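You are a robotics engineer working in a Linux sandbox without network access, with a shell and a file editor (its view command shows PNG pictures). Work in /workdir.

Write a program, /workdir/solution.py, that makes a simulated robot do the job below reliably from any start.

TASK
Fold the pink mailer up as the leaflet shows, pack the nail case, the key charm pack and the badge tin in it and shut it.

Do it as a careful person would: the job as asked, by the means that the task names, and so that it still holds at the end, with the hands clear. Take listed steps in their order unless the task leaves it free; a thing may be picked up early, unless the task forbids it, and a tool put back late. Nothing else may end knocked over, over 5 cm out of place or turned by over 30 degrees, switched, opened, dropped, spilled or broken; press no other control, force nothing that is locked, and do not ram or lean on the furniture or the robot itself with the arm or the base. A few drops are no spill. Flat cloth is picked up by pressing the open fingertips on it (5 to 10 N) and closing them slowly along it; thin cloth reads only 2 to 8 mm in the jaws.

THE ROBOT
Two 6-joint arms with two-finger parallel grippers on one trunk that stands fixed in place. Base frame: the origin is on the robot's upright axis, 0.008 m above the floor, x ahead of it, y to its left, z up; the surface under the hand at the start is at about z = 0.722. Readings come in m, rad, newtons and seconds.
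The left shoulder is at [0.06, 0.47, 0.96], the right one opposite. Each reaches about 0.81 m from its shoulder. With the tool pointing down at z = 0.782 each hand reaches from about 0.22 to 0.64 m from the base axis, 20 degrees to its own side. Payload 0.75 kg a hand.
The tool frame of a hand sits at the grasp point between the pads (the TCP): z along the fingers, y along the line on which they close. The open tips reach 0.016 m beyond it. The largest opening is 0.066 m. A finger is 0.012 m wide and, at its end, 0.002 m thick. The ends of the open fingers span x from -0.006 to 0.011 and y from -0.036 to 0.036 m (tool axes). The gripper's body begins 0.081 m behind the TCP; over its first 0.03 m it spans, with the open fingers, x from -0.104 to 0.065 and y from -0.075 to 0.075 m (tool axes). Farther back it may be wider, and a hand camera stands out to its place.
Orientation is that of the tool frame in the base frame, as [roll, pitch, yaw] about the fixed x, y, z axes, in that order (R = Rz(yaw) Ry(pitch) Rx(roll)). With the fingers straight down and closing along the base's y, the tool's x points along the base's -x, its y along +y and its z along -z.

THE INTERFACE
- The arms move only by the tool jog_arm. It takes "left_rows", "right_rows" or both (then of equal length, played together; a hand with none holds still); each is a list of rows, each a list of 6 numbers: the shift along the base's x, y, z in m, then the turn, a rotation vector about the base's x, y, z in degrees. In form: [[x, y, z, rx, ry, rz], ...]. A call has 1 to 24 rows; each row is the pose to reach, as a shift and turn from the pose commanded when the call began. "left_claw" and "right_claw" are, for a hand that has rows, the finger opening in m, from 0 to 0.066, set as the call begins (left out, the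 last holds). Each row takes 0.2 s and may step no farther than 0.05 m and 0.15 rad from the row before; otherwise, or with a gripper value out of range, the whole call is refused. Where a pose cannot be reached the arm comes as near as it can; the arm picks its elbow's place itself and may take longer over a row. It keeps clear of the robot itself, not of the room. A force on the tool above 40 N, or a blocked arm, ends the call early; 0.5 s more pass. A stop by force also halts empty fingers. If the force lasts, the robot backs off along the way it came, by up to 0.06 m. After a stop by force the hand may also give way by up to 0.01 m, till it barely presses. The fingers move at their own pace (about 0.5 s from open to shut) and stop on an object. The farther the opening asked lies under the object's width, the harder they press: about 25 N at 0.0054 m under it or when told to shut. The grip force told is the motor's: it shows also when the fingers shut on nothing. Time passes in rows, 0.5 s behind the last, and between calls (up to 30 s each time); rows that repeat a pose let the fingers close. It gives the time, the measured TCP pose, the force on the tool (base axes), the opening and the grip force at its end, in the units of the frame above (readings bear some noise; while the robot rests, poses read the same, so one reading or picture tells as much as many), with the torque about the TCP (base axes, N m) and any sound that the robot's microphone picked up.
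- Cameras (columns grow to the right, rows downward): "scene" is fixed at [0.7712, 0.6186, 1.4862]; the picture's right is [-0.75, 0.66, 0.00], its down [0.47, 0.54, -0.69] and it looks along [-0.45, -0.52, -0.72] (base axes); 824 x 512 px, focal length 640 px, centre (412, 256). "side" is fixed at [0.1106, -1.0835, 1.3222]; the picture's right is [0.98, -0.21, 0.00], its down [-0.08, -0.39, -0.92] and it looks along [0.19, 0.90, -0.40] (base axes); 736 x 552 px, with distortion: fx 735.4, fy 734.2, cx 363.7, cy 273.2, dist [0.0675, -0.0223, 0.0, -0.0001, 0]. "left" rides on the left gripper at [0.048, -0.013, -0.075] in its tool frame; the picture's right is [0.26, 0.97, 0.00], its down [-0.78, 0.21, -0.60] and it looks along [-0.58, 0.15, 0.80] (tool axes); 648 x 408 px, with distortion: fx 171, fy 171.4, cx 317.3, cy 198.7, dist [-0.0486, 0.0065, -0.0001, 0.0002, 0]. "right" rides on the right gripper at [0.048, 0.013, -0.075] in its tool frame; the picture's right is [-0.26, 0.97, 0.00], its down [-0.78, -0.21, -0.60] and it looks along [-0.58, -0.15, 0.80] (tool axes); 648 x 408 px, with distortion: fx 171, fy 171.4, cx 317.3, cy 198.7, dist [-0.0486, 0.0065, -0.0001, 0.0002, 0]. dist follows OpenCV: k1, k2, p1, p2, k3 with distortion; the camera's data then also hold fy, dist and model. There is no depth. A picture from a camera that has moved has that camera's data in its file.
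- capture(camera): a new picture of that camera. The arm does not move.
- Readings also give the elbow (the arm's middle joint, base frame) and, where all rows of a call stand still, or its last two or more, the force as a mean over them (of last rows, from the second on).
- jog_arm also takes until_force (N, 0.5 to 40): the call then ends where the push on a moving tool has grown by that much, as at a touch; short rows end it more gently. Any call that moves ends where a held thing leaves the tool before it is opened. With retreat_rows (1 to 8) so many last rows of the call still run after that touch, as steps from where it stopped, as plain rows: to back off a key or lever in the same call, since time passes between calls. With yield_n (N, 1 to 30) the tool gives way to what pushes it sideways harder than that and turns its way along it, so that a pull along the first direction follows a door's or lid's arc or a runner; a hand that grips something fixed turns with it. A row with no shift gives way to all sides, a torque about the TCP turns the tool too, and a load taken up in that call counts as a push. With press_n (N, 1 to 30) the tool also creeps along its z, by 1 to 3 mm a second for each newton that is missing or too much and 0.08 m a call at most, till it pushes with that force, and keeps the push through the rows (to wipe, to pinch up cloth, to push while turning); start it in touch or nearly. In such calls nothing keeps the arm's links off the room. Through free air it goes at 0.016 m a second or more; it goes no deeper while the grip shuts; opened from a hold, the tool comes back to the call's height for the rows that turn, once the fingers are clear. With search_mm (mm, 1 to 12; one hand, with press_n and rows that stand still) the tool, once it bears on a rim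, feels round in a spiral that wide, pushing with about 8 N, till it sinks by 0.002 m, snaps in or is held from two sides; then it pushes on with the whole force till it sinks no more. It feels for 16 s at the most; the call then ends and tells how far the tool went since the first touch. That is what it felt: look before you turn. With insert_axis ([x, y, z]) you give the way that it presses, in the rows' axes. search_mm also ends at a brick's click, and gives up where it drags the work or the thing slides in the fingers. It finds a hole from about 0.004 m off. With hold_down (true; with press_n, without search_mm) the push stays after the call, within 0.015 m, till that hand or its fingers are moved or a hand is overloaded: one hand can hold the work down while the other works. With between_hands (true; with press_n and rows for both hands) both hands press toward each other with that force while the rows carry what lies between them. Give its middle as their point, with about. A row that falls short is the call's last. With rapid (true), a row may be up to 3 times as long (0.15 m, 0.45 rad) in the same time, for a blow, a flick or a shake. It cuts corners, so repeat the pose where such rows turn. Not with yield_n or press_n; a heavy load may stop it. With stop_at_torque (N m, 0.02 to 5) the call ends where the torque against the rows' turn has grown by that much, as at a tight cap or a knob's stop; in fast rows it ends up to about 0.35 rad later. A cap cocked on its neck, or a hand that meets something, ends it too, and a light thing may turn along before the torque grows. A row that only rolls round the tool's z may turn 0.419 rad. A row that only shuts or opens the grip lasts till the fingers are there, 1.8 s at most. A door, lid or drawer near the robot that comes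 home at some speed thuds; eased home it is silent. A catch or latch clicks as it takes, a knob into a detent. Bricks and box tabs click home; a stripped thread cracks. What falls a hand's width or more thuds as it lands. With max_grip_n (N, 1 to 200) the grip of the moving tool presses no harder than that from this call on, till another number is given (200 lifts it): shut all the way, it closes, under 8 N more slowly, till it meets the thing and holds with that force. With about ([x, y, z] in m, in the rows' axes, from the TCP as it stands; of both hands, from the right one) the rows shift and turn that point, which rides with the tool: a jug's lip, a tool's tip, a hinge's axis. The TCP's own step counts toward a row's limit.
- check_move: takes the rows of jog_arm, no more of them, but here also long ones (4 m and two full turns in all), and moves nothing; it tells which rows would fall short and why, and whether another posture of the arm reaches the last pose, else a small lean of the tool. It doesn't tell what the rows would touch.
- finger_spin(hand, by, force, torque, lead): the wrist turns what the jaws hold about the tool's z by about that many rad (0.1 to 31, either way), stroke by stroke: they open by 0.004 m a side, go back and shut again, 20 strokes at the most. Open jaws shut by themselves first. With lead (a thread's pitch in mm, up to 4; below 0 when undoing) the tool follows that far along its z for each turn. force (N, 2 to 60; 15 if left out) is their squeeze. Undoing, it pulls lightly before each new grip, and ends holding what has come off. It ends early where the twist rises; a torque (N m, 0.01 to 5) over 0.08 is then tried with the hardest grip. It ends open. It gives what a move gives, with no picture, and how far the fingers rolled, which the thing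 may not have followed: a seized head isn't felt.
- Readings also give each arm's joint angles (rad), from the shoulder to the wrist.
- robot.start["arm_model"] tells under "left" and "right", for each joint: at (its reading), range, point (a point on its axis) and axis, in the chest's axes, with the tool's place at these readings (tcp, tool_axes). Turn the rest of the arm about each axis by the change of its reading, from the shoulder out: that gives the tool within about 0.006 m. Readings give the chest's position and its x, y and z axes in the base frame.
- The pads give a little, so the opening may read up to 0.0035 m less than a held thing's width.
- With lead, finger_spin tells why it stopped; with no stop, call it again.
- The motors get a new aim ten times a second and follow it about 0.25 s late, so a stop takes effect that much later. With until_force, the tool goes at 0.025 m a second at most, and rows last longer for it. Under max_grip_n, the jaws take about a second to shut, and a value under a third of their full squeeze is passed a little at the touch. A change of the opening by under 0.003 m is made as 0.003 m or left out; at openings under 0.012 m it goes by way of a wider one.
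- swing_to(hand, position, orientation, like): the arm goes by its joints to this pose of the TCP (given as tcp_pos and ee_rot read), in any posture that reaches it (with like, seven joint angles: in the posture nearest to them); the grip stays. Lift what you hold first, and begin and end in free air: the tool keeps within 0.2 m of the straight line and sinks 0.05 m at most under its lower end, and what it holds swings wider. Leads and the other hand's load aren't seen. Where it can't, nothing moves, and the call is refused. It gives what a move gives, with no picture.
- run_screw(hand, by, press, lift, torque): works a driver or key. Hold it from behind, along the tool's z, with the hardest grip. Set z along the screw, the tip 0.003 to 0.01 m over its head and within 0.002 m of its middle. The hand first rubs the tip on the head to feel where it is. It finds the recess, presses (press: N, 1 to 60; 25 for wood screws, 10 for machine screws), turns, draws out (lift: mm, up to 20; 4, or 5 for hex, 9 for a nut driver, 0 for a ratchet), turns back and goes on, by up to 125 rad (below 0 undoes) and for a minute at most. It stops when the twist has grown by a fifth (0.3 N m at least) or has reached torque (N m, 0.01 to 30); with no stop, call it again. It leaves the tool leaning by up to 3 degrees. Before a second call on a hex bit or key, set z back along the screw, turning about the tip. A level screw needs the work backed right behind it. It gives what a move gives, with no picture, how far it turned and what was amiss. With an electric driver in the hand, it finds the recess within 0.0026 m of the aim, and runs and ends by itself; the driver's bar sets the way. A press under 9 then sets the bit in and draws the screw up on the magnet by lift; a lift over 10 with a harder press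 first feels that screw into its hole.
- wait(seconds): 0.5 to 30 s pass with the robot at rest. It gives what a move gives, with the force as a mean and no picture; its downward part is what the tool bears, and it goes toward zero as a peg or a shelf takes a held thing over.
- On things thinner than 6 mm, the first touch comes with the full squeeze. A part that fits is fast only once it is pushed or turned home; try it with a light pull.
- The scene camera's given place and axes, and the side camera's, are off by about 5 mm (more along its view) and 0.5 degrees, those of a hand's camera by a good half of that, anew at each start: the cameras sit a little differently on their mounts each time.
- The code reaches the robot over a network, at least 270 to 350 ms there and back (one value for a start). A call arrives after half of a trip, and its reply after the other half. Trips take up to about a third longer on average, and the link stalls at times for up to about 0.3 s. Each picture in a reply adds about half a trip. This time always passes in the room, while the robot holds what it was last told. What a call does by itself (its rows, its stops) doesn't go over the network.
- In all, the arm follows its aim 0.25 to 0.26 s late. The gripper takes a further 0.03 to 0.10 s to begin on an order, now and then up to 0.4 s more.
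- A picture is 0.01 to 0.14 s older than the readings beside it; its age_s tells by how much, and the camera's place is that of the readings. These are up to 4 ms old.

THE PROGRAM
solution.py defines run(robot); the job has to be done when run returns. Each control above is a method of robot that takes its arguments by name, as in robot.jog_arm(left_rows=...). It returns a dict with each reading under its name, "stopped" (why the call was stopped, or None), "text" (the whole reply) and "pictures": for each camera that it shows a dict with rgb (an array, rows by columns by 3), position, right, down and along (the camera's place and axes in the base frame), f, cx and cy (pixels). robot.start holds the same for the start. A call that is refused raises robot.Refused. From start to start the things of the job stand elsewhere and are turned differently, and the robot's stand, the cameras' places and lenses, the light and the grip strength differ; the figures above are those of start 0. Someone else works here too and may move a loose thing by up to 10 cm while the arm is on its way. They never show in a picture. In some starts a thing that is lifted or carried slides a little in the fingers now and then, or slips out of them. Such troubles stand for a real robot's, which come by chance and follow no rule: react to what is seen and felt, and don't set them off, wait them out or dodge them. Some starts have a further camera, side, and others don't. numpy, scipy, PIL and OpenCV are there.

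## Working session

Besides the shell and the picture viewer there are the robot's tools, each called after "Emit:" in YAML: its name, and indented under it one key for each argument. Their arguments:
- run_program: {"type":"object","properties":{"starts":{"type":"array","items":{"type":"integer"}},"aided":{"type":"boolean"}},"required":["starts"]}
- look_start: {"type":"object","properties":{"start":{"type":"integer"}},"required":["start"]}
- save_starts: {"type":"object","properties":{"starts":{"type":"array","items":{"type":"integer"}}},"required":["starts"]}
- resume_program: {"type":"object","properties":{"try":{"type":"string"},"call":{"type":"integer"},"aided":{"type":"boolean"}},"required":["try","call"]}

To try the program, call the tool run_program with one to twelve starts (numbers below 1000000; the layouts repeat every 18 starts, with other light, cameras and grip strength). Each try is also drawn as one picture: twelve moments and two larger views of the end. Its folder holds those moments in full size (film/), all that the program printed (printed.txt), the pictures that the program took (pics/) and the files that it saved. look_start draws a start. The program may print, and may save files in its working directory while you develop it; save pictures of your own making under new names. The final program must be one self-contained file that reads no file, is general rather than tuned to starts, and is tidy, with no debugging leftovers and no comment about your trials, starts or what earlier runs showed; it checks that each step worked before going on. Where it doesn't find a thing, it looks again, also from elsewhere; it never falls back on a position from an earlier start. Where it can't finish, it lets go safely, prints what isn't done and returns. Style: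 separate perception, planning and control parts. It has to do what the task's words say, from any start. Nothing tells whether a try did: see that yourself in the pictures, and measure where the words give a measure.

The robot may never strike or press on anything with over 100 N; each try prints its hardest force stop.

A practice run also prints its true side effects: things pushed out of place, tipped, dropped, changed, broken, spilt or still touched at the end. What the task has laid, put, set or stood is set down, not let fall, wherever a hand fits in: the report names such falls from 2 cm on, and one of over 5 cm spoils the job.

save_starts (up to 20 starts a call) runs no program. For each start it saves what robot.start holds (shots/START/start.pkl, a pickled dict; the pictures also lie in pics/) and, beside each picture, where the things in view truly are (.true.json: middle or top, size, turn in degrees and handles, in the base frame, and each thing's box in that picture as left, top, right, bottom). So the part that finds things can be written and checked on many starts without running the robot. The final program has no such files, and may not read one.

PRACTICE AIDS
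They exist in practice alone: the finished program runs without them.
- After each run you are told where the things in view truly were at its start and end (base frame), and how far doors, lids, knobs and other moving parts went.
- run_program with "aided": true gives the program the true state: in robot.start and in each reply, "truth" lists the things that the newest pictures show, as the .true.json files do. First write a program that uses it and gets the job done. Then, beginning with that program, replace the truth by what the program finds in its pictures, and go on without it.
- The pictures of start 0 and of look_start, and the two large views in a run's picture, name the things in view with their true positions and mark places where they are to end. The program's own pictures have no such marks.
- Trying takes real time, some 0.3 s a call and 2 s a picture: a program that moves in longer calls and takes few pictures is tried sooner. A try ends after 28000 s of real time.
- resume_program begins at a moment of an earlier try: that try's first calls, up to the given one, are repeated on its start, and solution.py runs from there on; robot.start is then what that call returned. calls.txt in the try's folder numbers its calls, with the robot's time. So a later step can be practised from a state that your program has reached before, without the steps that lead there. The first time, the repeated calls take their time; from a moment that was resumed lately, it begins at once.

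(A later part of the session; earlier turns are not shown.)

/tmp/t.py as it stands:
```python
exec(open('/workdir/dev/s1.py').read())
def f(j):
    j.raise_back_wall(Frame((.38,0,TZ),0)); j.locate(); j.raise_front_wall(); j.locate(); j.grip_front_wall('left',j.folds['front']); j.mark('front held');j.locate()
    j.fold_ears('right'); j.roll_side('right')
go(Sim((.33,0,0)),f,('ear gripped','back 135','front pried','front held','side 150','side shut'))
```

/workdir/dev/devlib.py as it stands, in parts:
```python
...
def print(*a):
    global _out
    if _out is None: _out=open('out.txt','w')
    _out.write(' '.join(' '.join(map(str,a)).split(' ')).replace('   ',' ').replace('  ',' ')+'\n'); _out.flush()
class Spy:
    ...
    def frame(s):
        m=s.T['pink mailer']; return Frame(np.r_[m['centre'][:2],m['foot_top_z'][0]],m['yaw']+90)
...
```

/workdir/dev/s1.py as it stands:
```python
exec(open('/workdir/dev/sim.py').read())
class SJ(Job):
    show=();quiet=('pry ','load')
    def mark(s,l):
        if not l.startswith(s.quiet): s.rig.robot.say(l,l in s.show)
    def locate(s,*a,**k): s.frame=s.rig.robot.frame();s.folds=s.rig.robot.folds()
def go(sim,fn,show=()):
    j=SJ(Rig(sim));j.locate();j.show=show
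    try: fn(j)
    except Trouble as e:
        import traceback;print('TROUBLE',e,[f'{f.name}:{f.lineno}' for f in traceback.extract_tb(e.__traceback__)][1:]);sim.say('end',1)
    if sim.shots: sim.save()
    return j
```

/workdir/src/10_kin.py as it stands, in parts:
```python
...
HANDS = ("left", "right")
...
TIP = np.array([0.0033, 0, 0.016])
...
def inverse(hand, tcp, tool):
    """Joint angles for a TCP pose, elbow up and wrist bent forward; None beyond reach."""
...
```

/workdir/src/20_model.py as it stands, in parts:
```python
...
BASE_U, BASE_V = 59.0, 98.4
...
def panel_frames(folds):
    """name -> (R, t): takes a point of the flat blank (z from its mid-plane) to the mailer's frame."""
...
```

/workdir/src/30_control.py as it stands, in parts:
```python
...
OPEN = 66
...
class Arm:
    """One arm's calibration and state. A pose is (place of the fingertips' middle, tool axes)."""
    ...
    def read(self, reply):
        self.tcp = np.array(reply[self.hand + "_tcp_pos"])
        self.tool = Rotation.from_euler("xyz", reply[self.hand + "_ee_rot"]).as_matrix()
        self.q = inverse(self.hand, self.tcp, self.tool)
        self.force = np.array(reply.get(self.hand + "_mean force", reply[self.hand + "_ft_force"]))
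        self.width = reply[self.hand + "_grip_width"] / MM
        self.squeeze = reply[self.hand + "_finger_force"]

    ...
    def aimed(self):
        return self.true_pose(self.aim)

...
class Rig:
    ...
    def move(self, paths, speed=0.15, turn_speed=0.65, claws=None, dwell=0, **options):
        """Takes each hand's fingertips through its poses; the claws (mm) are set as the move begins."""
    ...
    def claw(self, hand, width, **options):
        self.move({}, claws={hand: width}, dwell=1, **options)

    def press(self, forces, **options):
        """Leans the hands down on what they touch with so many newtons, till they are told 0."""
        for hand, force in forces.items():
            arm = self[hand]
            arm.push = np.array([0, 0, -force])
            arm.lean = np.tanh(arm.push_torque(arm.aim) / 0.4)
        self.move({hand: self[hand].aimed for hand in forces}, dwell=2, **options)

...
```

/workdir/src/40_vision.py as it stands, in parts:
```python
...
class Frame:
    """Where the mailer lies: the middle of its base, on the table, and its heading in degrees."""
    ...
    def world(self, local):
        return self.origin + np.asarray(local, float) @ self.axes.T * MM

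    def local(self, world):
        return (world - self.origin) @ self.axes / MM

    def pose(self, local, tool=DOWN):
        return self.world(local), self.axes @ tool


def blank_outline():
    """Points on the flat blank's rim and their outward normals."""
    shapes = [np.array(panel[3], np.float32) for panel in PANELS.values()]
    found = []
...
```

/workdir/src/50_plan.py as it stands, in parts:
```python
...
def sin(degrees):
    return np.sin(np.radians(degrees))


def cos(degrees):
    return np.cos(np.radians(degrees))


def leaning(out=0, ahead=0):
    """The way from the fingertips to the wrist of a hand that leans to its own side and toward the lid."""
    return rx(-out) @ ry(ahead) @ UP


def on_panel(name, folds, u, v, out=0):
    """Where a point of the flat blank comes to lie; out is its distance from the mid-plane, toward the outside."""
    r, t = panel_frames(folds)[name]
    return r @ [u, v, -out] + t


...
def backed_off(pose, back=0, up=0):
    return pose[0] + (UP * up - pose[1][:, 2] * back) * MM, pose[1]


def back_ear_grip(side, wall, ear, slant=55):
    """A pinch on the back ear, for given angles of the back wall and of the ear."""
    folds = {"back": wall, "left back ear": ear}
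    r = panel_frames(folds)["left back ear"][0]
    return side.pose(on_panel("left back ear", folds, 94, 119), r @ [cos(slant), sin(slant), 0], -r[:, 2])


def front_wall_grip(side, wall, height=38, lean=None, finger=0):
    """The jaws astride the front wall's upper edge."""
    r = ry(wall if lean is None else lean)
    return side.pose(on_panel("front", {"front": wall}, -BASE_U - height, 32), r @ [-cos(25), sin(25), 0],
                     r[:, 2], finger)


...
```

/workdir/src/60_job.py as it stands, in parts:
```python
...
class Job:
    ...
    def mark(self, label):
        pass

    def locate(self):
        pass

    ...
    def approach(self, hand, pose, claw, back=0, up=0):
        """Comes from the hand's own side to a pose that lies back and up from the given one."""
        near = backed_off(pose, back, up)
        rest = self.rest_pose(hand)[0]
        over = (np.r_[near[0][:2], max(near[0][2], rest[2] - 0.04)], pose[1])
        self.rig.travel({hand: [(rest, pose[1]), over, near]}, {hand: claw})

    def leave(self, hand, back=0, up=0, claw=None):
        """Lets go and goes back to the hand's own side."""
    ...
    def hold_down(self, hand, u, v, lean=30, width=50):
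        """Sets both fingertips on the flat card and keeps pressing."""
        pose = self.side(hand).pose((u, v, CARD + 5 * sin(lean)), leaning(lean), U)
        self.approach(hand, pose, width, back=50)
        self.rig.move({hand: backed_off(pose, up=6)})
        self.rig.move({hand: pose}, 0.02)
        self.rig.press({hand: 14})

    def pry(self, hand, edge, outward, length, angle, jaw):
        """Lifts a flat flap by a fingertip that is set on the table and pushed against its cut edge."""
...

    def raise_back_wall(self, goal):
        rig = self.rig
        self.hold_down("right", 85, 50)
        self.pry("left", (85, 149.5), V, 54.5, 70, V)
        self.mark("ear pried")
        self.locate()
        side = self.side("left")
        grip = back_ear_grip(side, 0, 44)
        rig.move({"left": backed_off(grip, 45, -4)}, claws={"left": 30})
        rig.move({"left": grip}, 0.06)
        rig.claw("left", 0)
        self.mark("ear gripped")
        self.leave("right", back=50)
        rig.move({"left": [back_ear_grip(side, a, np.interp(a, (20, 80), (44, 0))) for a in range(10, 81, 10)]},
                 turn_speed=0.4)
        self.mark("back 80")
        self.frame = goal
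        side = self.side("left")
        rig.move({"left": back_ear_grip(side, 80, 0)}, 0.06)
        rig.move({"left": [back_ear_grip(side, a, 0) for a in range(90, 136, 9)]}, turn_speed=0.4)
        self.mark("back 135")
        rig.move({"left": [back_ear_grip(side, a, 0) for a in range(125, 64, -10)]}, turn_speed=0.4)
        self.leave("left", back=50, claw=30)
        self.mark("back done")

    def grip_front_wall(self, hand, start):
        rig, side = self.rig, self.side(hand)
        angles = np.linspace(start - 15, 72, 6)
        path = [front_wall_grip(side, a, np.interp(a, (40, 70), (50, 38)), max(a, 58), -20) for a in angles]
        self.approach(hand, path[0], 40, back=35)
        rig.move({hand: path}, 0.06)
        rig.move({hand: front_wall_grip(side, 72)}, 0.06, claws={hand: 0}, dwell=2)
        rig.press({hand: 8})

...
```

```bash
cd /workdir && python3 - <<'EOF'
s=open('src/60_job.py').read()
a=s.index('    def raise_back_wall');b=s.index('    def grip_front_wall')
s=s[:a]+'''    def slide(self, goal, hands=HANDS):
        """Takes the mailer along to a new place with the hands that hold it."""
        steps = int(abs(goal.heading - self.frame.heading) / 6) + 1
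        frames = [self.frame.toward(goal, (k + 1) / steps) for k in range(steps)]
        self.rig.move({h: [f.pose(self.frame.local(self.rig[h].aimed[0]), self.frame.axes.T @ self.rig[h].aimed[1])
                           for f in frames] for h in hands}, 0.05, 0.3)
        self.frame = goal

    def raise_back_wall(self, goal):
        rig = self.rig
        self.hold_down("right", -15, 60, width=OPEN)
        self.pry("left", (76, 149.5), V, 54.5, 70, V)
        self.mark("ear pried")
        self.locate()
        side = self.side("left")
        grip = back_ear_grip(side, 0, 44)
        rig.move({"left": backed_off(grip, 45, -4)}, claws={"left": 30})
        rig.move({"left": grip}, 0.06)
        rig.claw("left", 0)
        self.mark("ear gripped")
        rig.move({"left": [back_ear_grip(side, a, np.interp(a, (20, 70), (44, 0))) for a in range(10, 71, 10)]},
                 turn_speed=0.4)
        self.mark("back 70")
        self.slide(goal)
        self.mark("slid")
        self.leave("right", back=70)
        stroke = back_wall_stroke(self.side("right"), np.arange(104, 157, 6.5))
        self.approach("right", backed_off(stroke[0], 75), 0)
        rig.move({"left": [back_ear_grip(self.side("left"), a, e) for a, e in ((80, -15), (90, -15), (104, 0))]},
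                 turn_speed=0.4)
        self.mark("back 104")
        rig.move({"right": [(stroke[0][0] + goal.axes @ U * 0.02, stroke[0][1]), stroke[0]]}, 0.08)
        rig.move({"right": stroke[1:4], "left": [back_ear_grip(self.side("left"), a, 0) for a in (110, 117, 123)]}, 0.03)
        self.mark("back 123")
        self.leave("left", back=50, claw=30)
        self.mark("let go")
        rig.move({"right": stroke[4:]}, 0.04, dwell=5)
        self.mark("back 156")
        rig.move({"right": stroke[::-1] + [(stroke[0][0] + goal.axes @ U * 0.03, stroke[0][1])]}, 0.06)
        self.leave("right", back=110)
        self.mark("back done")

'''+s[b:]
s=s.replace("self.rig.press({hand: 14})","self.rig.press({hand: 18})").replace("CARD + 5 * sin(lean)","CARD - 0.5 + 5 * sin(lean)")
open('src/60_job.py','w').write(s)
s=open('src/50_plan.py').read()
a=s.index('def back_ear_grip');b=s.index('def front_wall_grip')
s=s[:a]+'''def back_ear_grip(side, wall, ear):
    """A pinch on the back ear, for given angles of the back wall and of the ear."""
    name = "left back ear"
    r = panel_frames({"back": min(wall, 102), name: ear})[name][0]
    return side.pose(on_panel(name, {"back": wall, name: ear}, 94, 119), r @ [cos(58), sin(58), 0], -r[:, 2])


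def back_wall_stroke(side, angles):
    """Shut fingertips that bear down on the back wall's outside as it is bent over the base."""
    return [side.pose(on_panel("back", {"back": a}, BASE_U + np.interp(a, (104, 125, 160), (54, 48, 45)), 70, 4),
                      leaning(40, np.interp(a, (104, 140), (22, 5))), U) for a in angles]


'''+s[b:]
open('src/50_plan.py','w').write(s)
s=open('src/40_vision.py').read()
s=s.replace('''        return self.world(local), self.axes @ tool
''','''        return self.world(local), self.axes @ tool

    def toward(self, goal, share):
        return Frame(self.origin + (goal.origin - self.origin) * share,
                     self.heading + (goal.heading - self.heading) * share)
''')
open('src/40_vision.py','w').write(s)
s=open('dev/s1.py').read()
s=s.replace("def go(","""_j=Arm.joints
def joints(s,p):
    r=_j(s,p)
    if r is None:
        q=inverse(s.hand,p[0]-p[1]@TIP,p[1]);joints.bad=None if q is None else np.degrees(q)
    return r
Arm.joints=joints;joints.bad=0
def go(""").replace("print('TROUBLE',e,","print('TROUBLE',e,joints.bad,")
open('dev/s1.py','w').write(s)
EOF
sed -i "s/('ear gripped','back 135',/('back 123',/" /tmp/t.py; python3 /tmp/t.py
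```

```text
ear pried t32 (331,-1,-1) tilt0 lbe=35 | base/Rf0:6 base/Rf1:6 table/Lf0:7 Lback ear/Lf0:11
ear gripped t36 (331,-1,-1) tilt0 lbe=44 | base/Rf0:5 base/Rf1:4 Lback ear/Lf0:17 Lback ear/Lf1:20
back 70 t41 (331,-1,-1) tilt0 back=69 lid=-2 lbe=-1 | base/Rf0:8 base/Rf1:7 Lback ear/Lf0:20 Lback ear/Lf1:20
slid t43 (369,9,-6) tilt0 lbe=2 | base/Rf0:12 base/Rf1:31 Lback ear/Lf0:20 Lback ear/Lf1:23
back 104 t53 (395,-7,10) tilt0 back=100 lid=-23 lbe=-13 rw=-16 | base/Rf1:21 Lback ear/Lf0:23 Lback ear/Lf1:25 Rwing/Rf1:4
back 123 t57 (392,-1,8) tilt0 back=105 lid=-37 lbe=-3 rw=-26 | Rwing/Rf1:8 Lback ear/Lf0:24 Lback ear/Lf1:26 Rwing/Rroot1:2 Rwing/Rrail:14 back/Rf1:8
let go t60 (387,8,8) tilt0 back=111 lid=-44 lbe=4 rw=-30 | back/Rf1:9 Rwing/Rrail:7 Lback ear/Lf1:1
back 156 t63 (392,18,4) tilt0 back=135 lid=-60 lbe=-5 rbe=-8 rw=-33 | back/Rf1:10 Rwing/Rrail:11 Rwing/Rf1:1
back done t70 (362,34,3) tilt0 back=65 lid=-17 lbe=9 rbe=-0 rw=-4 | back/Rf1:6 Rwing/Rrail:7 Rwing/Rf1:1 Rback ear/Rf1:3 Rwing/Rroot1:0
front pried t102 (378,29,-4) tilt0 front=13 | base/Rf0:18 base/Rf1:14 table/Lf1:6 front/Lf1:11 platform/Lrail:1
TROUBLE the left hand cannot reach [0.3 0.1 0.8] [-58.9  27.7 118.2  98.1   3.6 -55.5] ['f:3', 'grip_front_wall:784', 'move:320', 'sample:303']
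end t113 (378,30,-5) tilt0 | base/Rf0:8 base/Rf1:7 platform/Lrail:13
```

```bash
cd /workdir && ls && wc -l src/* dev/*.py && cat dev/build.sh
```

```text
__pycache__
dev
pics
runs
shots
solution.py
src
start0
view
   97 src/10_kin.py
   65 src/20_model.py
  204 src/30_control.py
  203 src/40_vision.py
   83 src/50_plan.py
  173 src/60_job.py
   21 dev/a1.py
   13 dev/a2.py
   26 dev/a3.py
   11 dev/a4.py
   32 dev/a5.py
   17 dev/a6.py
   60 dev/devlib.py
   15 dev/e1.py
   22 dev/e2.py
   23 dev/e3.py
   20 dev/e4.py
   24 dev/e5.py
   35 dev/e6.py
   37 dev/e7.py
   39 dev/e8.py
   40 dev/e9.py
   61 dev/flatfit.py
   31 dev/geo.py
   19 dev/handview.py
   27 dev/kin.py
   11 dev/lg.py
   85 dev/lib0.py
   17 dev/mont.py
   20 dev/ortho.py
    8 dev/ortho2.py
   14 dev/pre.py
   20 dev/s1.py
   10 dev/showlog.py
   94 dev/sim.py
   17 dev/survey.py
   47 dev/tipfit.py
 1741 total
#!/bin/bash
# build.sh [experiment.py [checkpoint.pkl]]
cd /workdir
cat src/*.py > solution.py
if [ -n "$1" ]; then cat dev/devlib.py $1 >> solution.py; fi
if [ -n "$2" ]; then echo "STATE='$(base64 -w0 $2)'" >> solution.py; fi
python3 -m py_compile solution.py
```

```bash
cd /workdir && cat src/10_kin.py src/20_model.py src/30_control.py
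```

```text
import copy

import cv2
import numpy as np
from scipy.optimize import least_squares
from scipy.spatial.transform import Rotation

# ----------------------------------------------------------------------------
# Geometry and arm kinematics
# ----------------------------------------------------------------------------

MM = 1e-3
HANDS = ("left", "right")
SIDE = {"left": 1, "right": -1}
DOWN = np.diag([-1.0, 1.0, -1.0])
TIP = np.array([0.0033, 0, 0.016])
UPPER_ARM = (0.05955, 0.3)
FOREARM = 0.3
WRIST_TO_TCP = 0.1997
JOINT_LOW = np.array([-3.05, -1.81, 0.035, -3.05, -1.83, -3.05])
JOINT_HIGH = np.array([3.05, 1.221, 3.10, 3.05, 2.19, 3.05])


def rot(axis, angle):
    """Rotation matrix about the x (0), y (1) or z (2) axis; the angle is in rad."""
    c, s = np.cos(angle), np.sin(angle)
    if axis == 0:
        return np.array([[1, 0, 0], [0, c, -s], [0, s, c]])
    if axis == 1:
        return np.array([[c, 0, s], [0, 1, 0], [-s, 0, c]])
    return np.array([[c, -s, 0], [s, c, 0], [0, 0, 1]])


def rx(degrees):
    return rot(0, np.radians(degrees))


def ry(degrees):
    return rot(1, np.radians(degrees))


def rz(degrees):
    return rot(2, np.radians(degrees))


def exp_rot(vector):
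    return cv2.Rodrigues(np.asarray(vector, float))[0]


def log_rot(matrix):
    return Rotation.from_matrix(matrix).as_rotvec()


def shoulder(hand):
    return np.array([0.06, 0.47 * SIDE[hand], 0.96])


def chain(hand, q):
    """Places of shoulder, elbow, wrist and TCP, the six joint axes and the tool's axes."""
    r1 = rot(2, q[0])
    r2 = r1 @ rot(1, q[1])
    r3 = r2 @ rot(1, q[2])
    r4 = r3 @ rot(2, q[3])
    r5 = r4 @ rot(1, q[4])
    base = shoulder(hand)
    elbow = base + r2 @ [UPPER_ARM[0], 0, UPPER_ARM[1]]
    wrist = elbow + r3[:, 2] * FOREARM
    tcp = wrist + r5[:, 2] * WRIST_TO_TCP
    axes = np.array([r1[:, 2], r1[:, 1], r1[:, 1], r3[:, 2], r4[:, 1], r5[:, 2]])
    return np.array([base, elbow, wrist, tcp]), axes, r5 @ rot(2, q[5])


def forward(hand, q):
    points, _, tool = chain(hand, q)
    return points[3], tool


def jacobian(hand, q):
    points, axes, _ = chain(hand, q)
    return np.vstack([np.cross(axes, points[3] - points[[0, 0, 1, 2, 2, 2]]).T, axes.T])


def inverse(hand, tcp, tool):
    """Joint angles for a TCP pose, elbow up and wrist bent forward; None beyond reach."""
    wrist = tcp - tool[:, 2] * WRIST_TO_TCP - shoulder(hand)
    upper, bend = np.hypot(*UPPER_ARM), np.arctan2(*UPPER_ARM)
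    span = np.linalg.norm(wrist)
    if not 0.05 < span < upper + FOREARM - 1e-4:
        return None
    q1 = np.arctan2(wrist[1], wrist[0])
    lift = np.arccos((upper ** 2 + span ** 2 - FOREARM ** 2) / (2 * upper * span))
    q2 = np.arctan2(np.hypot(wrist[0], wrist[1]), wrist[2]) - lift - bend
    q3 = np.pi + bend - np.arccos((upper ** 2 + FOREARM ** 2 - span ** 2) / (2 * upper * FOREARM))
    m = (rot(2, q1) @ rot(1, q2 + q3)).T @ tool
    return np.array([q1, q2, q3, np.arctan2(m[1, 2], m[0, 2]), np.arccos(np.clip(m[2, 2], -1, 1)),
                     np.arctan2(m[2, 1], -m[2, 0])])


# ----------------------------------------------------------------------------
# The mailer: a tree of flat panels. Its frame has u toward the lid, v to the
# left and z up from the table; lengths are in mm and angles in degrees.
# ----------------------------------------------------------------------------

CARD = 3.0
BASE_U, BASE_V = 59.0, 98.4
WALL = 63.0
EAR_V = 95.0
LID_V = 86.8
LID_U = BASE_U + WALL
TUCK_U = 236.4


def mirrored(half):
    """An outline that is symmetric in v, from its left half."""
    return list(half) + [(u, -v) for u, v in reversed(half)]


def mailer_panels():
    """name -> (parent, a point of the crease, its axis, outline in the flat blank)."""
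    panels = {
        "base": (None, (0, 0), (0, 0), mirrored([(BASE_U, BASE_V), (-BASE_U, BASE_V)])),
        "front": ("base", (-BASE_U, 0), (0, 1),
                  mirrored([(-BASE_U, EAR_V), (-LID_U, EAR_V), (-LID_U, 10.5), (-114.6, 7.4), (-111.7, 2)])),
        "back": ("base", (BASE_U, 0), (0, -1), mirrored([(LID_U, EAR_V), (BASE_U, EAR_V)])),
        "lid": ("back", (LID_U, 0), (0, -1), mirrored([(TUCK_U, LID_V), (LID_U, LID_V)])),
        "tuck": ("lid", (TUCK_U, 0), (0, -1),
                 mirrored([(293, 64), (291.6, 71), (287.5, 77.5), (281, 82), (274, 83.8), (TUCK_U, 83.8)])),
    }
    ear = [(62, EAR_V), (119.5, EAR_V), (117, 124), (103, 149.5), (66, 149.5), (62.5, 146)]
    wing = [(124, LID_V), (228.5, LID_V), (210, 141), (171.5, 141), (152, 128), (134, 111), (129.5, 104), (125.5, 95)]
    for hand, s in SIDE.items():
        def own(points, flip=1, s=s):
            return [(u * flip, v * s) for u, v in points][::s * flip]
        outer, top = BASE_V + WALL, BASE_V + WALL + 7
        panels.update({
            hand + " front ear": ("front", (0, s * EAR_V), (s, 0), own(ear, -1)),
            hand + " back ear": ("back", (0, s * EAR_V), (s, 0), own(ear)),
            hand + " wing": ("lid", (0, s * LID_V), (s, 0), own(wing)),
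            hand + " outer": ("base", (0, s * BASE_V), (s, 0),
                              own([(-60.4, BASE_V), (60.4, BASE_V), (60.4, outer), (-60.4, outer)])),
            hand + " top": (hand + " outer", (0, s * outer), (s, 0),
                            own([(-56.5, outer), (56.5, outer), (56.5, top), (-56.5, top)])),
            hand + " inner": (hand + " top", (0, s * top), (s, 0),
                              own([(-56.5, top), (56.5, top), (53.5, 229), (-53.5, 229)])),
        })
    return panels


PANELS = mailer_panels()


def panel_frames(folds):
    """name -> (R, t): takes a point of the flat blank (z from its mid-plane) to the mailer's frame."""
    frames = {"base": (np.eye(3), np.array([0, 0, CARD / 2]))}
    for name, (parent, point, axis, _) in PANELS.items():
        if parent:
            r, t = frames[parent]
            turn = rx(folds.get(name, 0) * axis[0]) if axis[0] else ry(folds.get(name, 0) * axis[1])
            crease = np.array([*point, 0.0])
            frames[name] = (r @ turn, t + r @ (crease - turn @ crease))
    return frames


# ----------------------------------------------------------------------------
# Control: true fingertip paths -> jog rows, with the joints' sag and friction fed forward
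# ----------------------------------------------------------------------------

ROW_TIME = 0.2
SAG = np.array([0, 3.1, 1.85, 14, 8, 50]) * 1e-3
FRICTION = np.array([3.0, 7.6, 7.7, 2.7, 3.6, 3.8]) * 1e-3
FRICTION_BY_LOAD = np.array([0, 1.4, 0, 0, 0, 0]) * 1e-3
STIFFNESS = np.array([150, 265, 260, 100, 150, 50])
OPEN = 66


class Trouble(Exception):
    """A step that cannot be done as planned."""


def gravity_load(hand, q):
    points, axes, tool = chain(hand, q)
    pivots = points[[0, 0, 1, 2, 2, 2]]
    lumps = ((points[1], 1.0, 2), (points[2], 0.5, 3), (points[2] + tool @ [-0.01, 0, 0.09], 0.8, 6))
    load = np.zeros(6)
    for place, mass, carriers in lumps:
        lever = place - pivots[:carriers]
        load[:carriers] += 9.8 * mass * (lever[:, 0] * axes[:carriers, 1] - lever[:, 1] * axes[:carriers, 0])
    return load


class Arm:
    """One arm's calibration and state. A pose is (place of the fingertips' middle, tool axes)."""

    def __init__(self, hand, reply):
        self.hand = hand
        self.offset = np.zeros(6)
        self.mount = np.zeros(6)
        self.read(reply)
        self.take_over()

    def read(self, reply):
        self.tcp = np.array(reply[self.hand + "_tcp_pos"])
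        self.tool = Rotation.from_euler("xyz", reply[self.hand + "_ee_rot"]).as_matrix()
        self.q = inverse(self.hand, self.tcp, self.tool)
        self.force = np.array(reply.get(self.hand + "_mean force", reply[self.hand + "_ft_force"]))
        self.width = reply[self.hand + "_grip_width"] / MM
        self.squeeze = reply[self.hand + "_finger_force"]

    def take_over(self):
        """The robot's command is the measured pose."""
        self.command = (self.tcp, self.tool)
        self.aim = self.q
        self.lean = np.zeros(6)
        self.push = np.zeros(3)

    def true_pose(self, q):
        tcp, tool = forward(self.hand, q + self.offset)
        return tcp + tool @ TIP, tool

    @property
    def pose(self):
        return self.true_pose(self.q)

    @property
    def aimed(self):
        return self.true_pose(self.aim)

    def joints(self, pose):
        """The joint readings that give a true pose; None where the arm cannot get there."""
        q = inverse(self.hand, pose[0] - pose[1] @ TIP, pose[1])
        if q is None:
            return None
        q = q - self.offset
        inside = np.all(q > JOINT_LOW + 0.02) and np.all(q < JOINT_HIGH - 0.02)
        return q if inside and q[2] > 0.36 and q[4] > 0.12 else None

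    def push_torque(self, q):
        lever = forward(self.hand, q)[1] @ TIP
        return jacobian(self.hand, q).T @ np.r_[self.push, np.cross(lever, self.push)]

    def command_for(self, q, lean):
        load = gravity_load(self.hand, q)
        lead = lean * (FRICTION + FRICTION_BY_LOAD * abs(load)) - SAG * load
        if self.push.any():
            lead = lead + self.push_torque(q) / STIFFNESS
        return forward(self.hand, q + lead)


def blend(a, b, t):
    return a[0] + (b[0] - a[0]) * t, exp_rot(log_rot(b[1] @ a[1].T) * t) @ a[1]


def gap(a, b):
    return np.linalg.norm(b[0] - a[0]), np.linalg.norm(log_rot(b[1] @ a[1].T))


class Rig:
    """Both arms and the cameras."""

    def __init__(self, robot):
        self.robot = robot
        self.reply = robot.start
        self.arms = {hand: Arm(hand, robot.start) for hand in HANDS}

    def __getitem__(self, hand):
        return self.arms[hand]

    def note(self, reply):
        self.reply = reply
        for arm in self.arms.values():
            arm.read(reply)

    def anchor(self, hand):
        """Makes the commanded pose known, by a swing to where the hand stands in free air."""
        arm = self[hand]
        command = arm.command_for(arm.q, np.zeros(6))
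        angles = Rotation.from_matrix(command[1]).as_euler("xyz")
        self.note(self.robot.swing_to(hand=hand, position=command[0].tolist(), orientation=angles.tolist()))
        arm.take_over()
        arm.command = command

    def sample(self, paths, speed, turn_speed):
        """Rows (aimed joints, friction lean, command) for each hand; waypoints are passed together."""
        rows = {h: [(self[h].aim, self[h].lean, self[h].command)] for h in paths}
        now = {h: self[h].aimed for h in paths}

        def add(states):
            new = {h: (q, lean, self[h].command_for(q, lean)) for h, (q, lean) in states.items()}
            parts = max(max(np.divide(gap(rows[h][-1][2], new[h][2]), (0.048, 0.14))) for h in new)
            for h, (q, lean, command) in new.items():
                last = rows[h][-1][2]
                rows[h] += [(q, lean, blend(last, command, t)) for t in np.linspace(0, 1, int(parts) + 2)[1:]]

        for k in range(max(map(len, paths.values()))):
            goal = {h: path[min(k, len(path) - 1)] for h, path in paths.items()}
            seconds = max(max(np.divide(gap(now[h], goal[h]), (speed, turn_speed))) for h in paths)
            count = int(seconds / ROW_TIME + 0.8) or 1
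            for i in range(1, count + 1):
                states, sharp = {}, False
                for h in paths:
                    q = self[h].joints(blend(now[h], goal[h], i / count))
                    if q is None or abs(q - rows[h][-1][0]).max() > 2:
                        raise Trouble(f"the {h} hand cannot reach {np.round(goal[h][0], 3)}")
                    step = q - rows[h][-1][0]
                    lean = np.clip(rows[h][-1][1] + step / 0.001, -1, 1)
                    sharp |= bool(np.any((abs(lean - rows[h][-1][1]) * abs(step))[1:3] > 0.008))
                    states[h] = (q, lean)
                if sharp and i == 1:
                    add({h: (rows[h][-1][0], states[h][1]) for h in paths})
                add(states)
            now = goal
        return {h: r[1:] for h, r in rows.items()}

    def move(self, paths, speed=0.15, turn_speed=0.65, claws=None, dwell=0, **options):
        """Takes each hand's fingertips through its poses; the claws (mm) are set as the move begins."""
        paths = {h: [p] if isinstance(p, tuple) else list(p) for h, p in paths.items()}
        claws = dict(claws or {})
        for h in claws:
            paths.setdefault(h, [self[h].aimed])
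        rows = {h: r + r[-1:] * dwell for h, r in self.sample(paths, speed, turn_speed).items()}
        for first in range(0, len(next(iter(rows.values()))), 24):
            order = dict(options)
            for h, all_rows in rows.items():
                tcp, tool = self[h].command
                order[h + "_rows"] = [np.r_[p - tcp, np.degrees(log_rot(r @ tool.T))].tolist()
                                      for _, _, (p, r) in all_rows[first:first + 24]]
                if h in claws:
                    order[h + "_claw"] = round(float(claws.pop(h)) * MM, 4)
            self.note(self.robot.jog_arm(**order))
            for h, all_rows in rows.items():
                self[h].aim, self[h].lean, self[h].command = all_rows[first:first + 24][-1]
            if self.reply["stopped"] or "out of reach" in self.reply["text"]:
                for arm in self.arms.values():
                    arm.take_over()
                raise Trouble(self.reply["stopped"] or "a hand fell short of its path")

    def travel(self, paths, claws=None, speed=0.22):
        """Goes through free air from pose to pose by the joints, so that the wrists turn the way they can."""
        dense = {}
        for hand, path in paths.items():
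            arm = self[hand]
            stops = [arm.aim] + [arm.joints(p) for p in ([path] if isinstance(path, tuple) else path)]
            if any(q is None for q in stops):
                raise Trouble(f"the {hand} hand cannot reach its work")
            dense[hand] = [arm.true_pose(q) for a, b in zip(stops, stops[1:])
                           for q in np.linspace(a, b, int(abs(b - a).max() / 0.36) + 2)[1:]]
        self.move(dense, speed, claws=claws)

    def claw(self, hand, width, **options):
        self.move({}, claws={hand: width}, dwell=1, **options)

    def press(self, forces, **options):
        """Leans the hands down on what they touch with so many newtons, till they are told 0."""
        for hand, force in forces.items():
            arm = self[hand]
            arm.push = np.array([0, 0, -force])
            arm.lean = np.tanh(arm.push_torque(arm.aim) / 0.4)
        self.move({hand: self[hand].aimed for hand in forces}, dwell=2, **options)

    def look(self, name):
        """A new picture; a hand's camera is placed by that arm's calibration."""
        view = View(self.robot.capture(camera=name)["pictures"][name], name)
        if name in HANDS:
            view.ride(self[name])
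        return view
```

```bash
cd /workdir && cat src/40_vision.py src/50_plan.py
```

```text
# ----------------------------------------------------------------------------
# Perception: cameras, the flat blank's outline, and the arms' calibration on it
# ----------------------------------------------------------------------------

class View:
    """A picture with its camera."""

    def __init__(self, picture, name):
        self.name = name
        self.rgb = np.asarray(picture["rgb"], np.uint8)
        self.place = np.array(picture["position"], float)
        self.axes = Rotation.from_matrix(np.array([picture[k] for k in ("right", "down", "along")]).T).as_matrix()
        self.focal = np.array([picture["f"], picture.get("fy", picture["f"])], float)
        self.centre = np.array([picture["cx"], picture["cy"]], float)
        self.dist = np.array(picture.get("dist", np.zeros(5)), float)

    def ride(self, arm):
        self.q = arm.q
        self.seat = (arm.tool.T @ (self.place - arm.tcp), arm.tool.T @ self.axes)
        self.place, self.axes = self.carried(arm.offset, arm.mount)

    def carried(self, offset, mount):
        tcp, tool = forward(self.name, self.q + offset)
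        return tcp + tool @ (self.seat[0] + mount[:3]), tool @ exp_rot(mount[3:]) @ self.seat[1]

    def project(self, points, shift=None):
        """Pixels of base-frame points (nan outside the lens), for the camera moved by a small twist."""
        place, axes = self.place, self.axes
        if shift is not None:
            place, axes = place + shift[:3], exp_rot(shift[3:]) @ axes
        d = (points - place) @ axes
        depth = np.where(np.hypot(d[..., 0], d[..., 1]) < 2.7 * d[..., 2], d[..., 2], np.nan)
        x, y = d[..., 0] / depth, d[..., 1] / depth
        k1, k2, p1, p2, k3 = self.dist
        r = x * x + y * y
        gain = 1 + r * (k1 + r * (k2 + r * k3))
        bent = [x * gain + 2 * p1 * x * y + p2 * (r + 2 * x * x), y * gain + p1 * (r + 2 * y * y) + 2 * p2 * x * y]
        return np.stack(bent, -1) * self.focal + self.centre


def sample_image(image, pixels):
    """Values of a float picture at a 2-d array of pixels; nan outside it."""
    grid = np.nan_to_num(pixels, nan=-99).astype(np.float32)
    return cv2.remap(image, grid, None, cv2.INTER_LINEAR, borderValue=(np.nan,) * 4)


class Frame:
    """Where the mailer lies: the middle of its base, on the table, and its heading in degrees."""

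    def __init__(self, origin, heading):
        self.origin = np.array(origin, float)
        self.heading = heading
        self.axes = rz(heading)

    def world(self, local):
        return self.origin + np.asarray(local, float) @ self.axes.T * MM

    def local(self, world):
        return (world - self.origin) @ self.axes / MM

    def pose(self, local, tool=DOWN):
        return self.world(local), self.axes @ tool

    def toward(self, goal, share):
        return Frame(self.origin + (goal.origin - self.origin) * share,
                     self.heading + (goal.heading - self.heading) * share)


def blank_outline():
    """Points on the flat blank's rim and their outward normals."""
    shapes = [np.array(panel[3], np.float32) for panel in PANELS.values()]
    found = []
    for shape in shapes:
        for a, b in zip(shape, np.roll(shape, -1, 0)):
            length = np.linalg.norm(b - a)
            along = (b - a) / length
            normal = np.array([along[1], -along[0]])
            for t in np.arange(2.5, length - 2, 4):
                p = a + along * t
                on_tab = abs(p[1]) > 228 and 17 < abs(p[0]) < 45
                if not on_tab and all(cv2.pointPolygonTest(s, (p + normal * e).tolist(), False) < 0
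                                      for s in shapes for e in (1, 4, 8)):
                    found.append([[*p, CARD], [*normal, 0]])
    return np.array(found).transpose(1, 0, 2)


RIM_POINTS, RIM_NORMALS = blank_outline()


def unit(vectors):
    return vectors / np.maximum(np.linalg.norm(vectors, axis=-1, keepdims=True), 1e-12)


def profiles(view, image, points, tangents, steps):
    """Picture normals of edges at these points, and the picture's values at so many px along them."""
    pixels = view.project(points)
    along = unit(view.project(points + tangents * 1e-4) - pixels)
    across = np.c_[-along[:, 1], along[:, 0]]
    return across, sample_image(image, pixels[:, None] + across[:, None] * steps[:, None])


def peaks(rows):
    """Index and height of each row's highest value, and how far between samples its true peak lies."""
    rows = np.nan_to_num(rows, nan=-99)
    i, k = np.arange(len(rows)), rows[:, 1:-1].argmax(1) + 1
    bend = np.minimum(rows[i, k - 1] - 2 * rows[i, k] + rows[i, k + 1], -1e-6)
    return k, rows[i, k], 0.5 * np.clip((rows[i, k - 1] - rows[i, k + 1]) / bend, -2, 2)


def rim_offsets(view, smooth, frame, reach):
    """Finds the blank's rim near its expected place: points, picture normals, offsets in px."""
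    points, normals = frame.world(RIM_POINTS), RIM_NORMALS @ frame.axes.T
    points[:, 2] -= CARD / 2 * MM * (((view.place - points) * normals).sum(1) > 0)
    steps = np.arange(-reach - 3, reach + 3.01, 0.5)
    across, colour = profiles(view, smooth, points, np.cross([0, 0, 1], normals), steps)
    pink, light = colour[..., 0] - colour[..., 1], colour.max(2)
    k, drop, fraction = peaks(pink[:, 4:-8] - pink[:, 8:-4])
    i = np.arange(len(k))
    good = (drop > 12) & (light[i, k + 12] > 0.4 * light[i, k]) & (pink[i, k + 12] < 0.4 * pink[i, k])
    good &= pink[i, k] > 15
    return points[good], across[good], (steps[k + 6] + fraction / 2)[good]


FINGER_EDGES = np.array([[[12.5, 10.2, -4], [8.1, 2.8, 16]], [[8.1, 0, 16], [-1.4, 0, 16]],
                         [[-1.4, 0, 16], [-8.3, 1.85, -4]]])


def finger_offsets(view, smooth, width, reach):
    """As rim_offsets, for the open fingertips' dark outline; the view stands in the tool's frame."""
    share = np.linspace(0.12, 0.88, 7)[:, None, None]
    spans = FINGER_EDGES[:, 1] - FINGER_EDGES[:, 0]
    points = (FINGER_EDGES[:, 0] + spans * share).reshape(-1, 3) + [0, width / 2, 0]
    tangents = np.tile(unit(spans), (len(share), 1))
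    points, tangents = np.r_[points, points * [1, -1, 1]] * MM, np.r_[tangents, tangents * [-1, 1, -1]]
    steps = np.arange(-reach - 2, reach + 2.01, 0.5)
    across, colour = profiles(view, smooth, points, tangents, steps)
    light = colour.mean(2)
    k, rise, fraction = peaks(light[:, 4:] - light[:, :-4])
    good = rise > 12
    return points[good], across[good], (steps[k + 2] + fraction / 2)[good]


def fit_camera(view, finder, reaches, spread):
    """Moves the view's camera till the finder's edges fit. Gives the information matrix and the support."""
    smooth = cv2.GaussianBlur(view.rgb.astype(np.float32), (0, 0), 0.7)
    place, axes = view.place, view.axes
    prior = np.diag(1 / np.repeat(spread, 3) ** 2)
    for reach in reaches:
        points, across, offsets = finder(smooth, reach)
        pixels = view.project(points)
        slopes = np.nan_to_num([((view.project(points, e) - pixels) * across).sum(1) for e in np.eye(6) * 1e-5]).T
        slopes /= 1e-5
        moved = np.r_[view.place - place, log_rot(view.axes @ axes.T)]
        shift, scale = np.zeros(6), max(0.5, reach / 5)
        for _ in range(6):
            weights = (1 + ((offsets - slopes @ shift) / scale) ** 2) ** -1.5 / scale ** 2
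            information = slopes.T @ (slopes * weights[:, None])
            shift = np.linalg.solve(information + prior, slopes.T @ (weights * offsets) - prior @ moved)
        view.place, view.axes = view.place + shift[:3], exp_rot(shift[3:]) @ view.axes
    return information + prior * 1e-3, int(np.sum(abs(offsets - slopes @ shift) < 0.8))


def fit_camera_to_blank(view, frame, reaches=(24, 20, 16, 12, 9, 7, 5, 4, 3, 3)):
    return fit_camera(view, lambda smooth, reach: rim_offsets(view, smooth, frame, reach), reaches, (0.02, 0.1))


def fit_mount(view, width):
    """How a hand's camera sits off its told seat, from its own fingertips: (twist, information, support)."""
    own = copy.copy(view)
    own.place, own.axes = view.seat
    information, support = fit_camera(own, lambda smooth, reach: finger_offsets(own, smooth, width, reach),
                                      (16, 12, 8, 5, 3, 2), (0.004, 0.005))
    return np.r_[own.place - view.seat[0], log_rot(own.axes @ view.seat[1].T)], information, support


def solve_calibration(fits, mounts, frame):
    """Joint offsets and camera seats of both arms, and the blank's frame, from views fitted to it."""
    roots = [np.linalg.cholesky(information / 12).T for _, information in fits]
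    spread = np.r_[np.tile(np.r_[np.radians([1.5, 1, 1, 4, 3, 4]), [0.003] * 3, np.radians([0.3] * 3)], 2),
                   0.03, 0.03, 0.02, 0.1]

    def misfits(x):
        turn, out = rot(2, x[27]), []
        for (view, _), root in zip(fits, roots):
            own = x[:12] if view.name == "left" else x[12:24]
            place, axes = view.carried(own[:6], own[6:])
            place = turn.T @ (place - frame.origin - x[24:27]) + frame.origin
            out.append(root @ np.r_[place - view.place, log_rot(turn.T @ axes @ view.axes.T)])
        return np.array(out)

    def seats(x):
        return np.concatenate([np.linalg.cholesky(mounts[hand][1] / 2).T @ (own - mounts[hand][0])
                               for hand, own in zip(HANDS, (x[6:12], x[18:24]))])

    weights, x = np.ones(len(fits)), np.zeros(28)
    for _ in range(4):
        x = least_squares(lambda y: np.r_[(misfits(y) * weights[:, None]).ravel(), seats(y), y / spread], x,
                          x_scale=spread, method="lm").x
        errors = np.linalg.norm(misfits(x), axis=1)
        weights = 1 / (1 + (errors / max(4.0, 2 * np.median(errors))) ** 2)
    return x[:24].reshape(2, 2, 6), Frame(frame.origin + x[24:27], frame.heading + np.degrees(x[27])), errors

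# ----------------------------------------------------------------------------
# Planning: fingertip poses for each fold. They are laid out for the left hand
# and the mailer's left half; a Side mirrors them for the right.
# ----------------------------------------------------------------------------

U, V, UP = np.eye(3)


def sin(degrees):
    return np.sin(np.radians(degrees))


def cos(degrees):
    return np.cos(np.radians(degrees))


def leaning(out=0, ahead=0):
    """The way from the fingertips to the wrist of a hand that leans to its own side and toward the lid."""
    return rx(-out) @ ry(ahead) @ UP


def on_panel(name, folds, u, v, out=0):
    """Where a point of the flat blank comes to lie; out is its distance from the mid-plane, toward the outside."""
    r, t = panel_frames(folds)[name]
    return r @ [u, v, -out] + t


class Side:
    """The mailer's frame as one hand sees it, with v growing toward that hand."""

    def __init__(self, frame, hand):
        self.frame = frame
        self.flip = np.diag([1.0, SIDE[hand], 1.0])

    def pose(self, place, back, jaw, finger=0):
        """The jaws close along jaw; the point that lies finger mm along it from their middle comes to place."""
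        z = -unit(np.asarray(back, float))
        y = unit(jaw - z * (z @ jaw))
        return self.frame.pose(self.flip @ (place - y * finger), self.flip @ np.c_[np.cross(y, z), y, z] @ self.flip)

    def place(self, pose, finger=0):
        return self.flip @ self.frame.local(pose[0] + pose[1][:, 1] * self.flip[1, 1] * finger * MM)


def backed_off(pose, back=0, up=0):
    return pose[0] + (UP * up - pose[1][:, 2] * back) * MM, pose[1]


def back_ear_grip(side, wall, ear):
    """A pinch on the back ear, for given angles of the back wall and of the ear."""
    name = "left back ear"
    r = panel_frames({"back": min(wall, 102), name: ear})[name][0]
    return side.pose(on_panel(name, {"back": wall, name: ear}, 94, 119), r @ [cos(58), sin(58), 0], -r[:, 2])


def back_wall_stroke(side, angles):
    """Shut fingertips that bear down on the back wall's outside as it is bent over the base."""
    return [side.pose(on_panel("back", {"back": a}, BASE_U + np.interp(a, (104, 125, 160), (54, 48, 45)), 70, 4),
                      leaning(40, np.interp(a, (104, 140), (22, 5))), U) for a in angles]


def front_wall_grip(side, wall, height=38, lean=None, finger=0):
    """The jaws astride the front wall's upper edge."""
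    r = ry(wall if lean is None else lean)
    return side.pose(on_panel("front", {"front": wall}, -BASE_U - height, 32), r @ [-cos(25), sin(25), 0],
                     r[:, 2], finger)


def ear_stroke(side, wall_name, wall, angles):
    """Shut fingertips on the outside of an ear of a standing wall."""
    name, end = f"left {wall_name} ear", 1 if wall_name == "back" else -1
    return [side.pose(on_panel(name, {wall_name: wall, name: a}, end * 96, EAR_V + 39, 4),
                      rz(-end * np.interp(a, (0, 140), (20, -15))) @ leaning(48), U) for a in angles]


def side_wall_touch(side, turn, width, reach=45):
    """The leading fingertip on the inner wall's outside, once the side is rolled up by turn degrees in all."""
    outer = np.interp(turn, (0, 150), (0, 90))
    folds = {"left outer": outer, "left top": (turn - outer) / 2, "left inner": (turn - outer) / 2}
    lean = np.interp(turn, (30, 80, 180, 240), (48, 36, 10, 0))
    return side.pose(on_panel("left inner", folds, -4, 168.4 + reach, 2), leaning(lean, -5), -V, width / 2)
```

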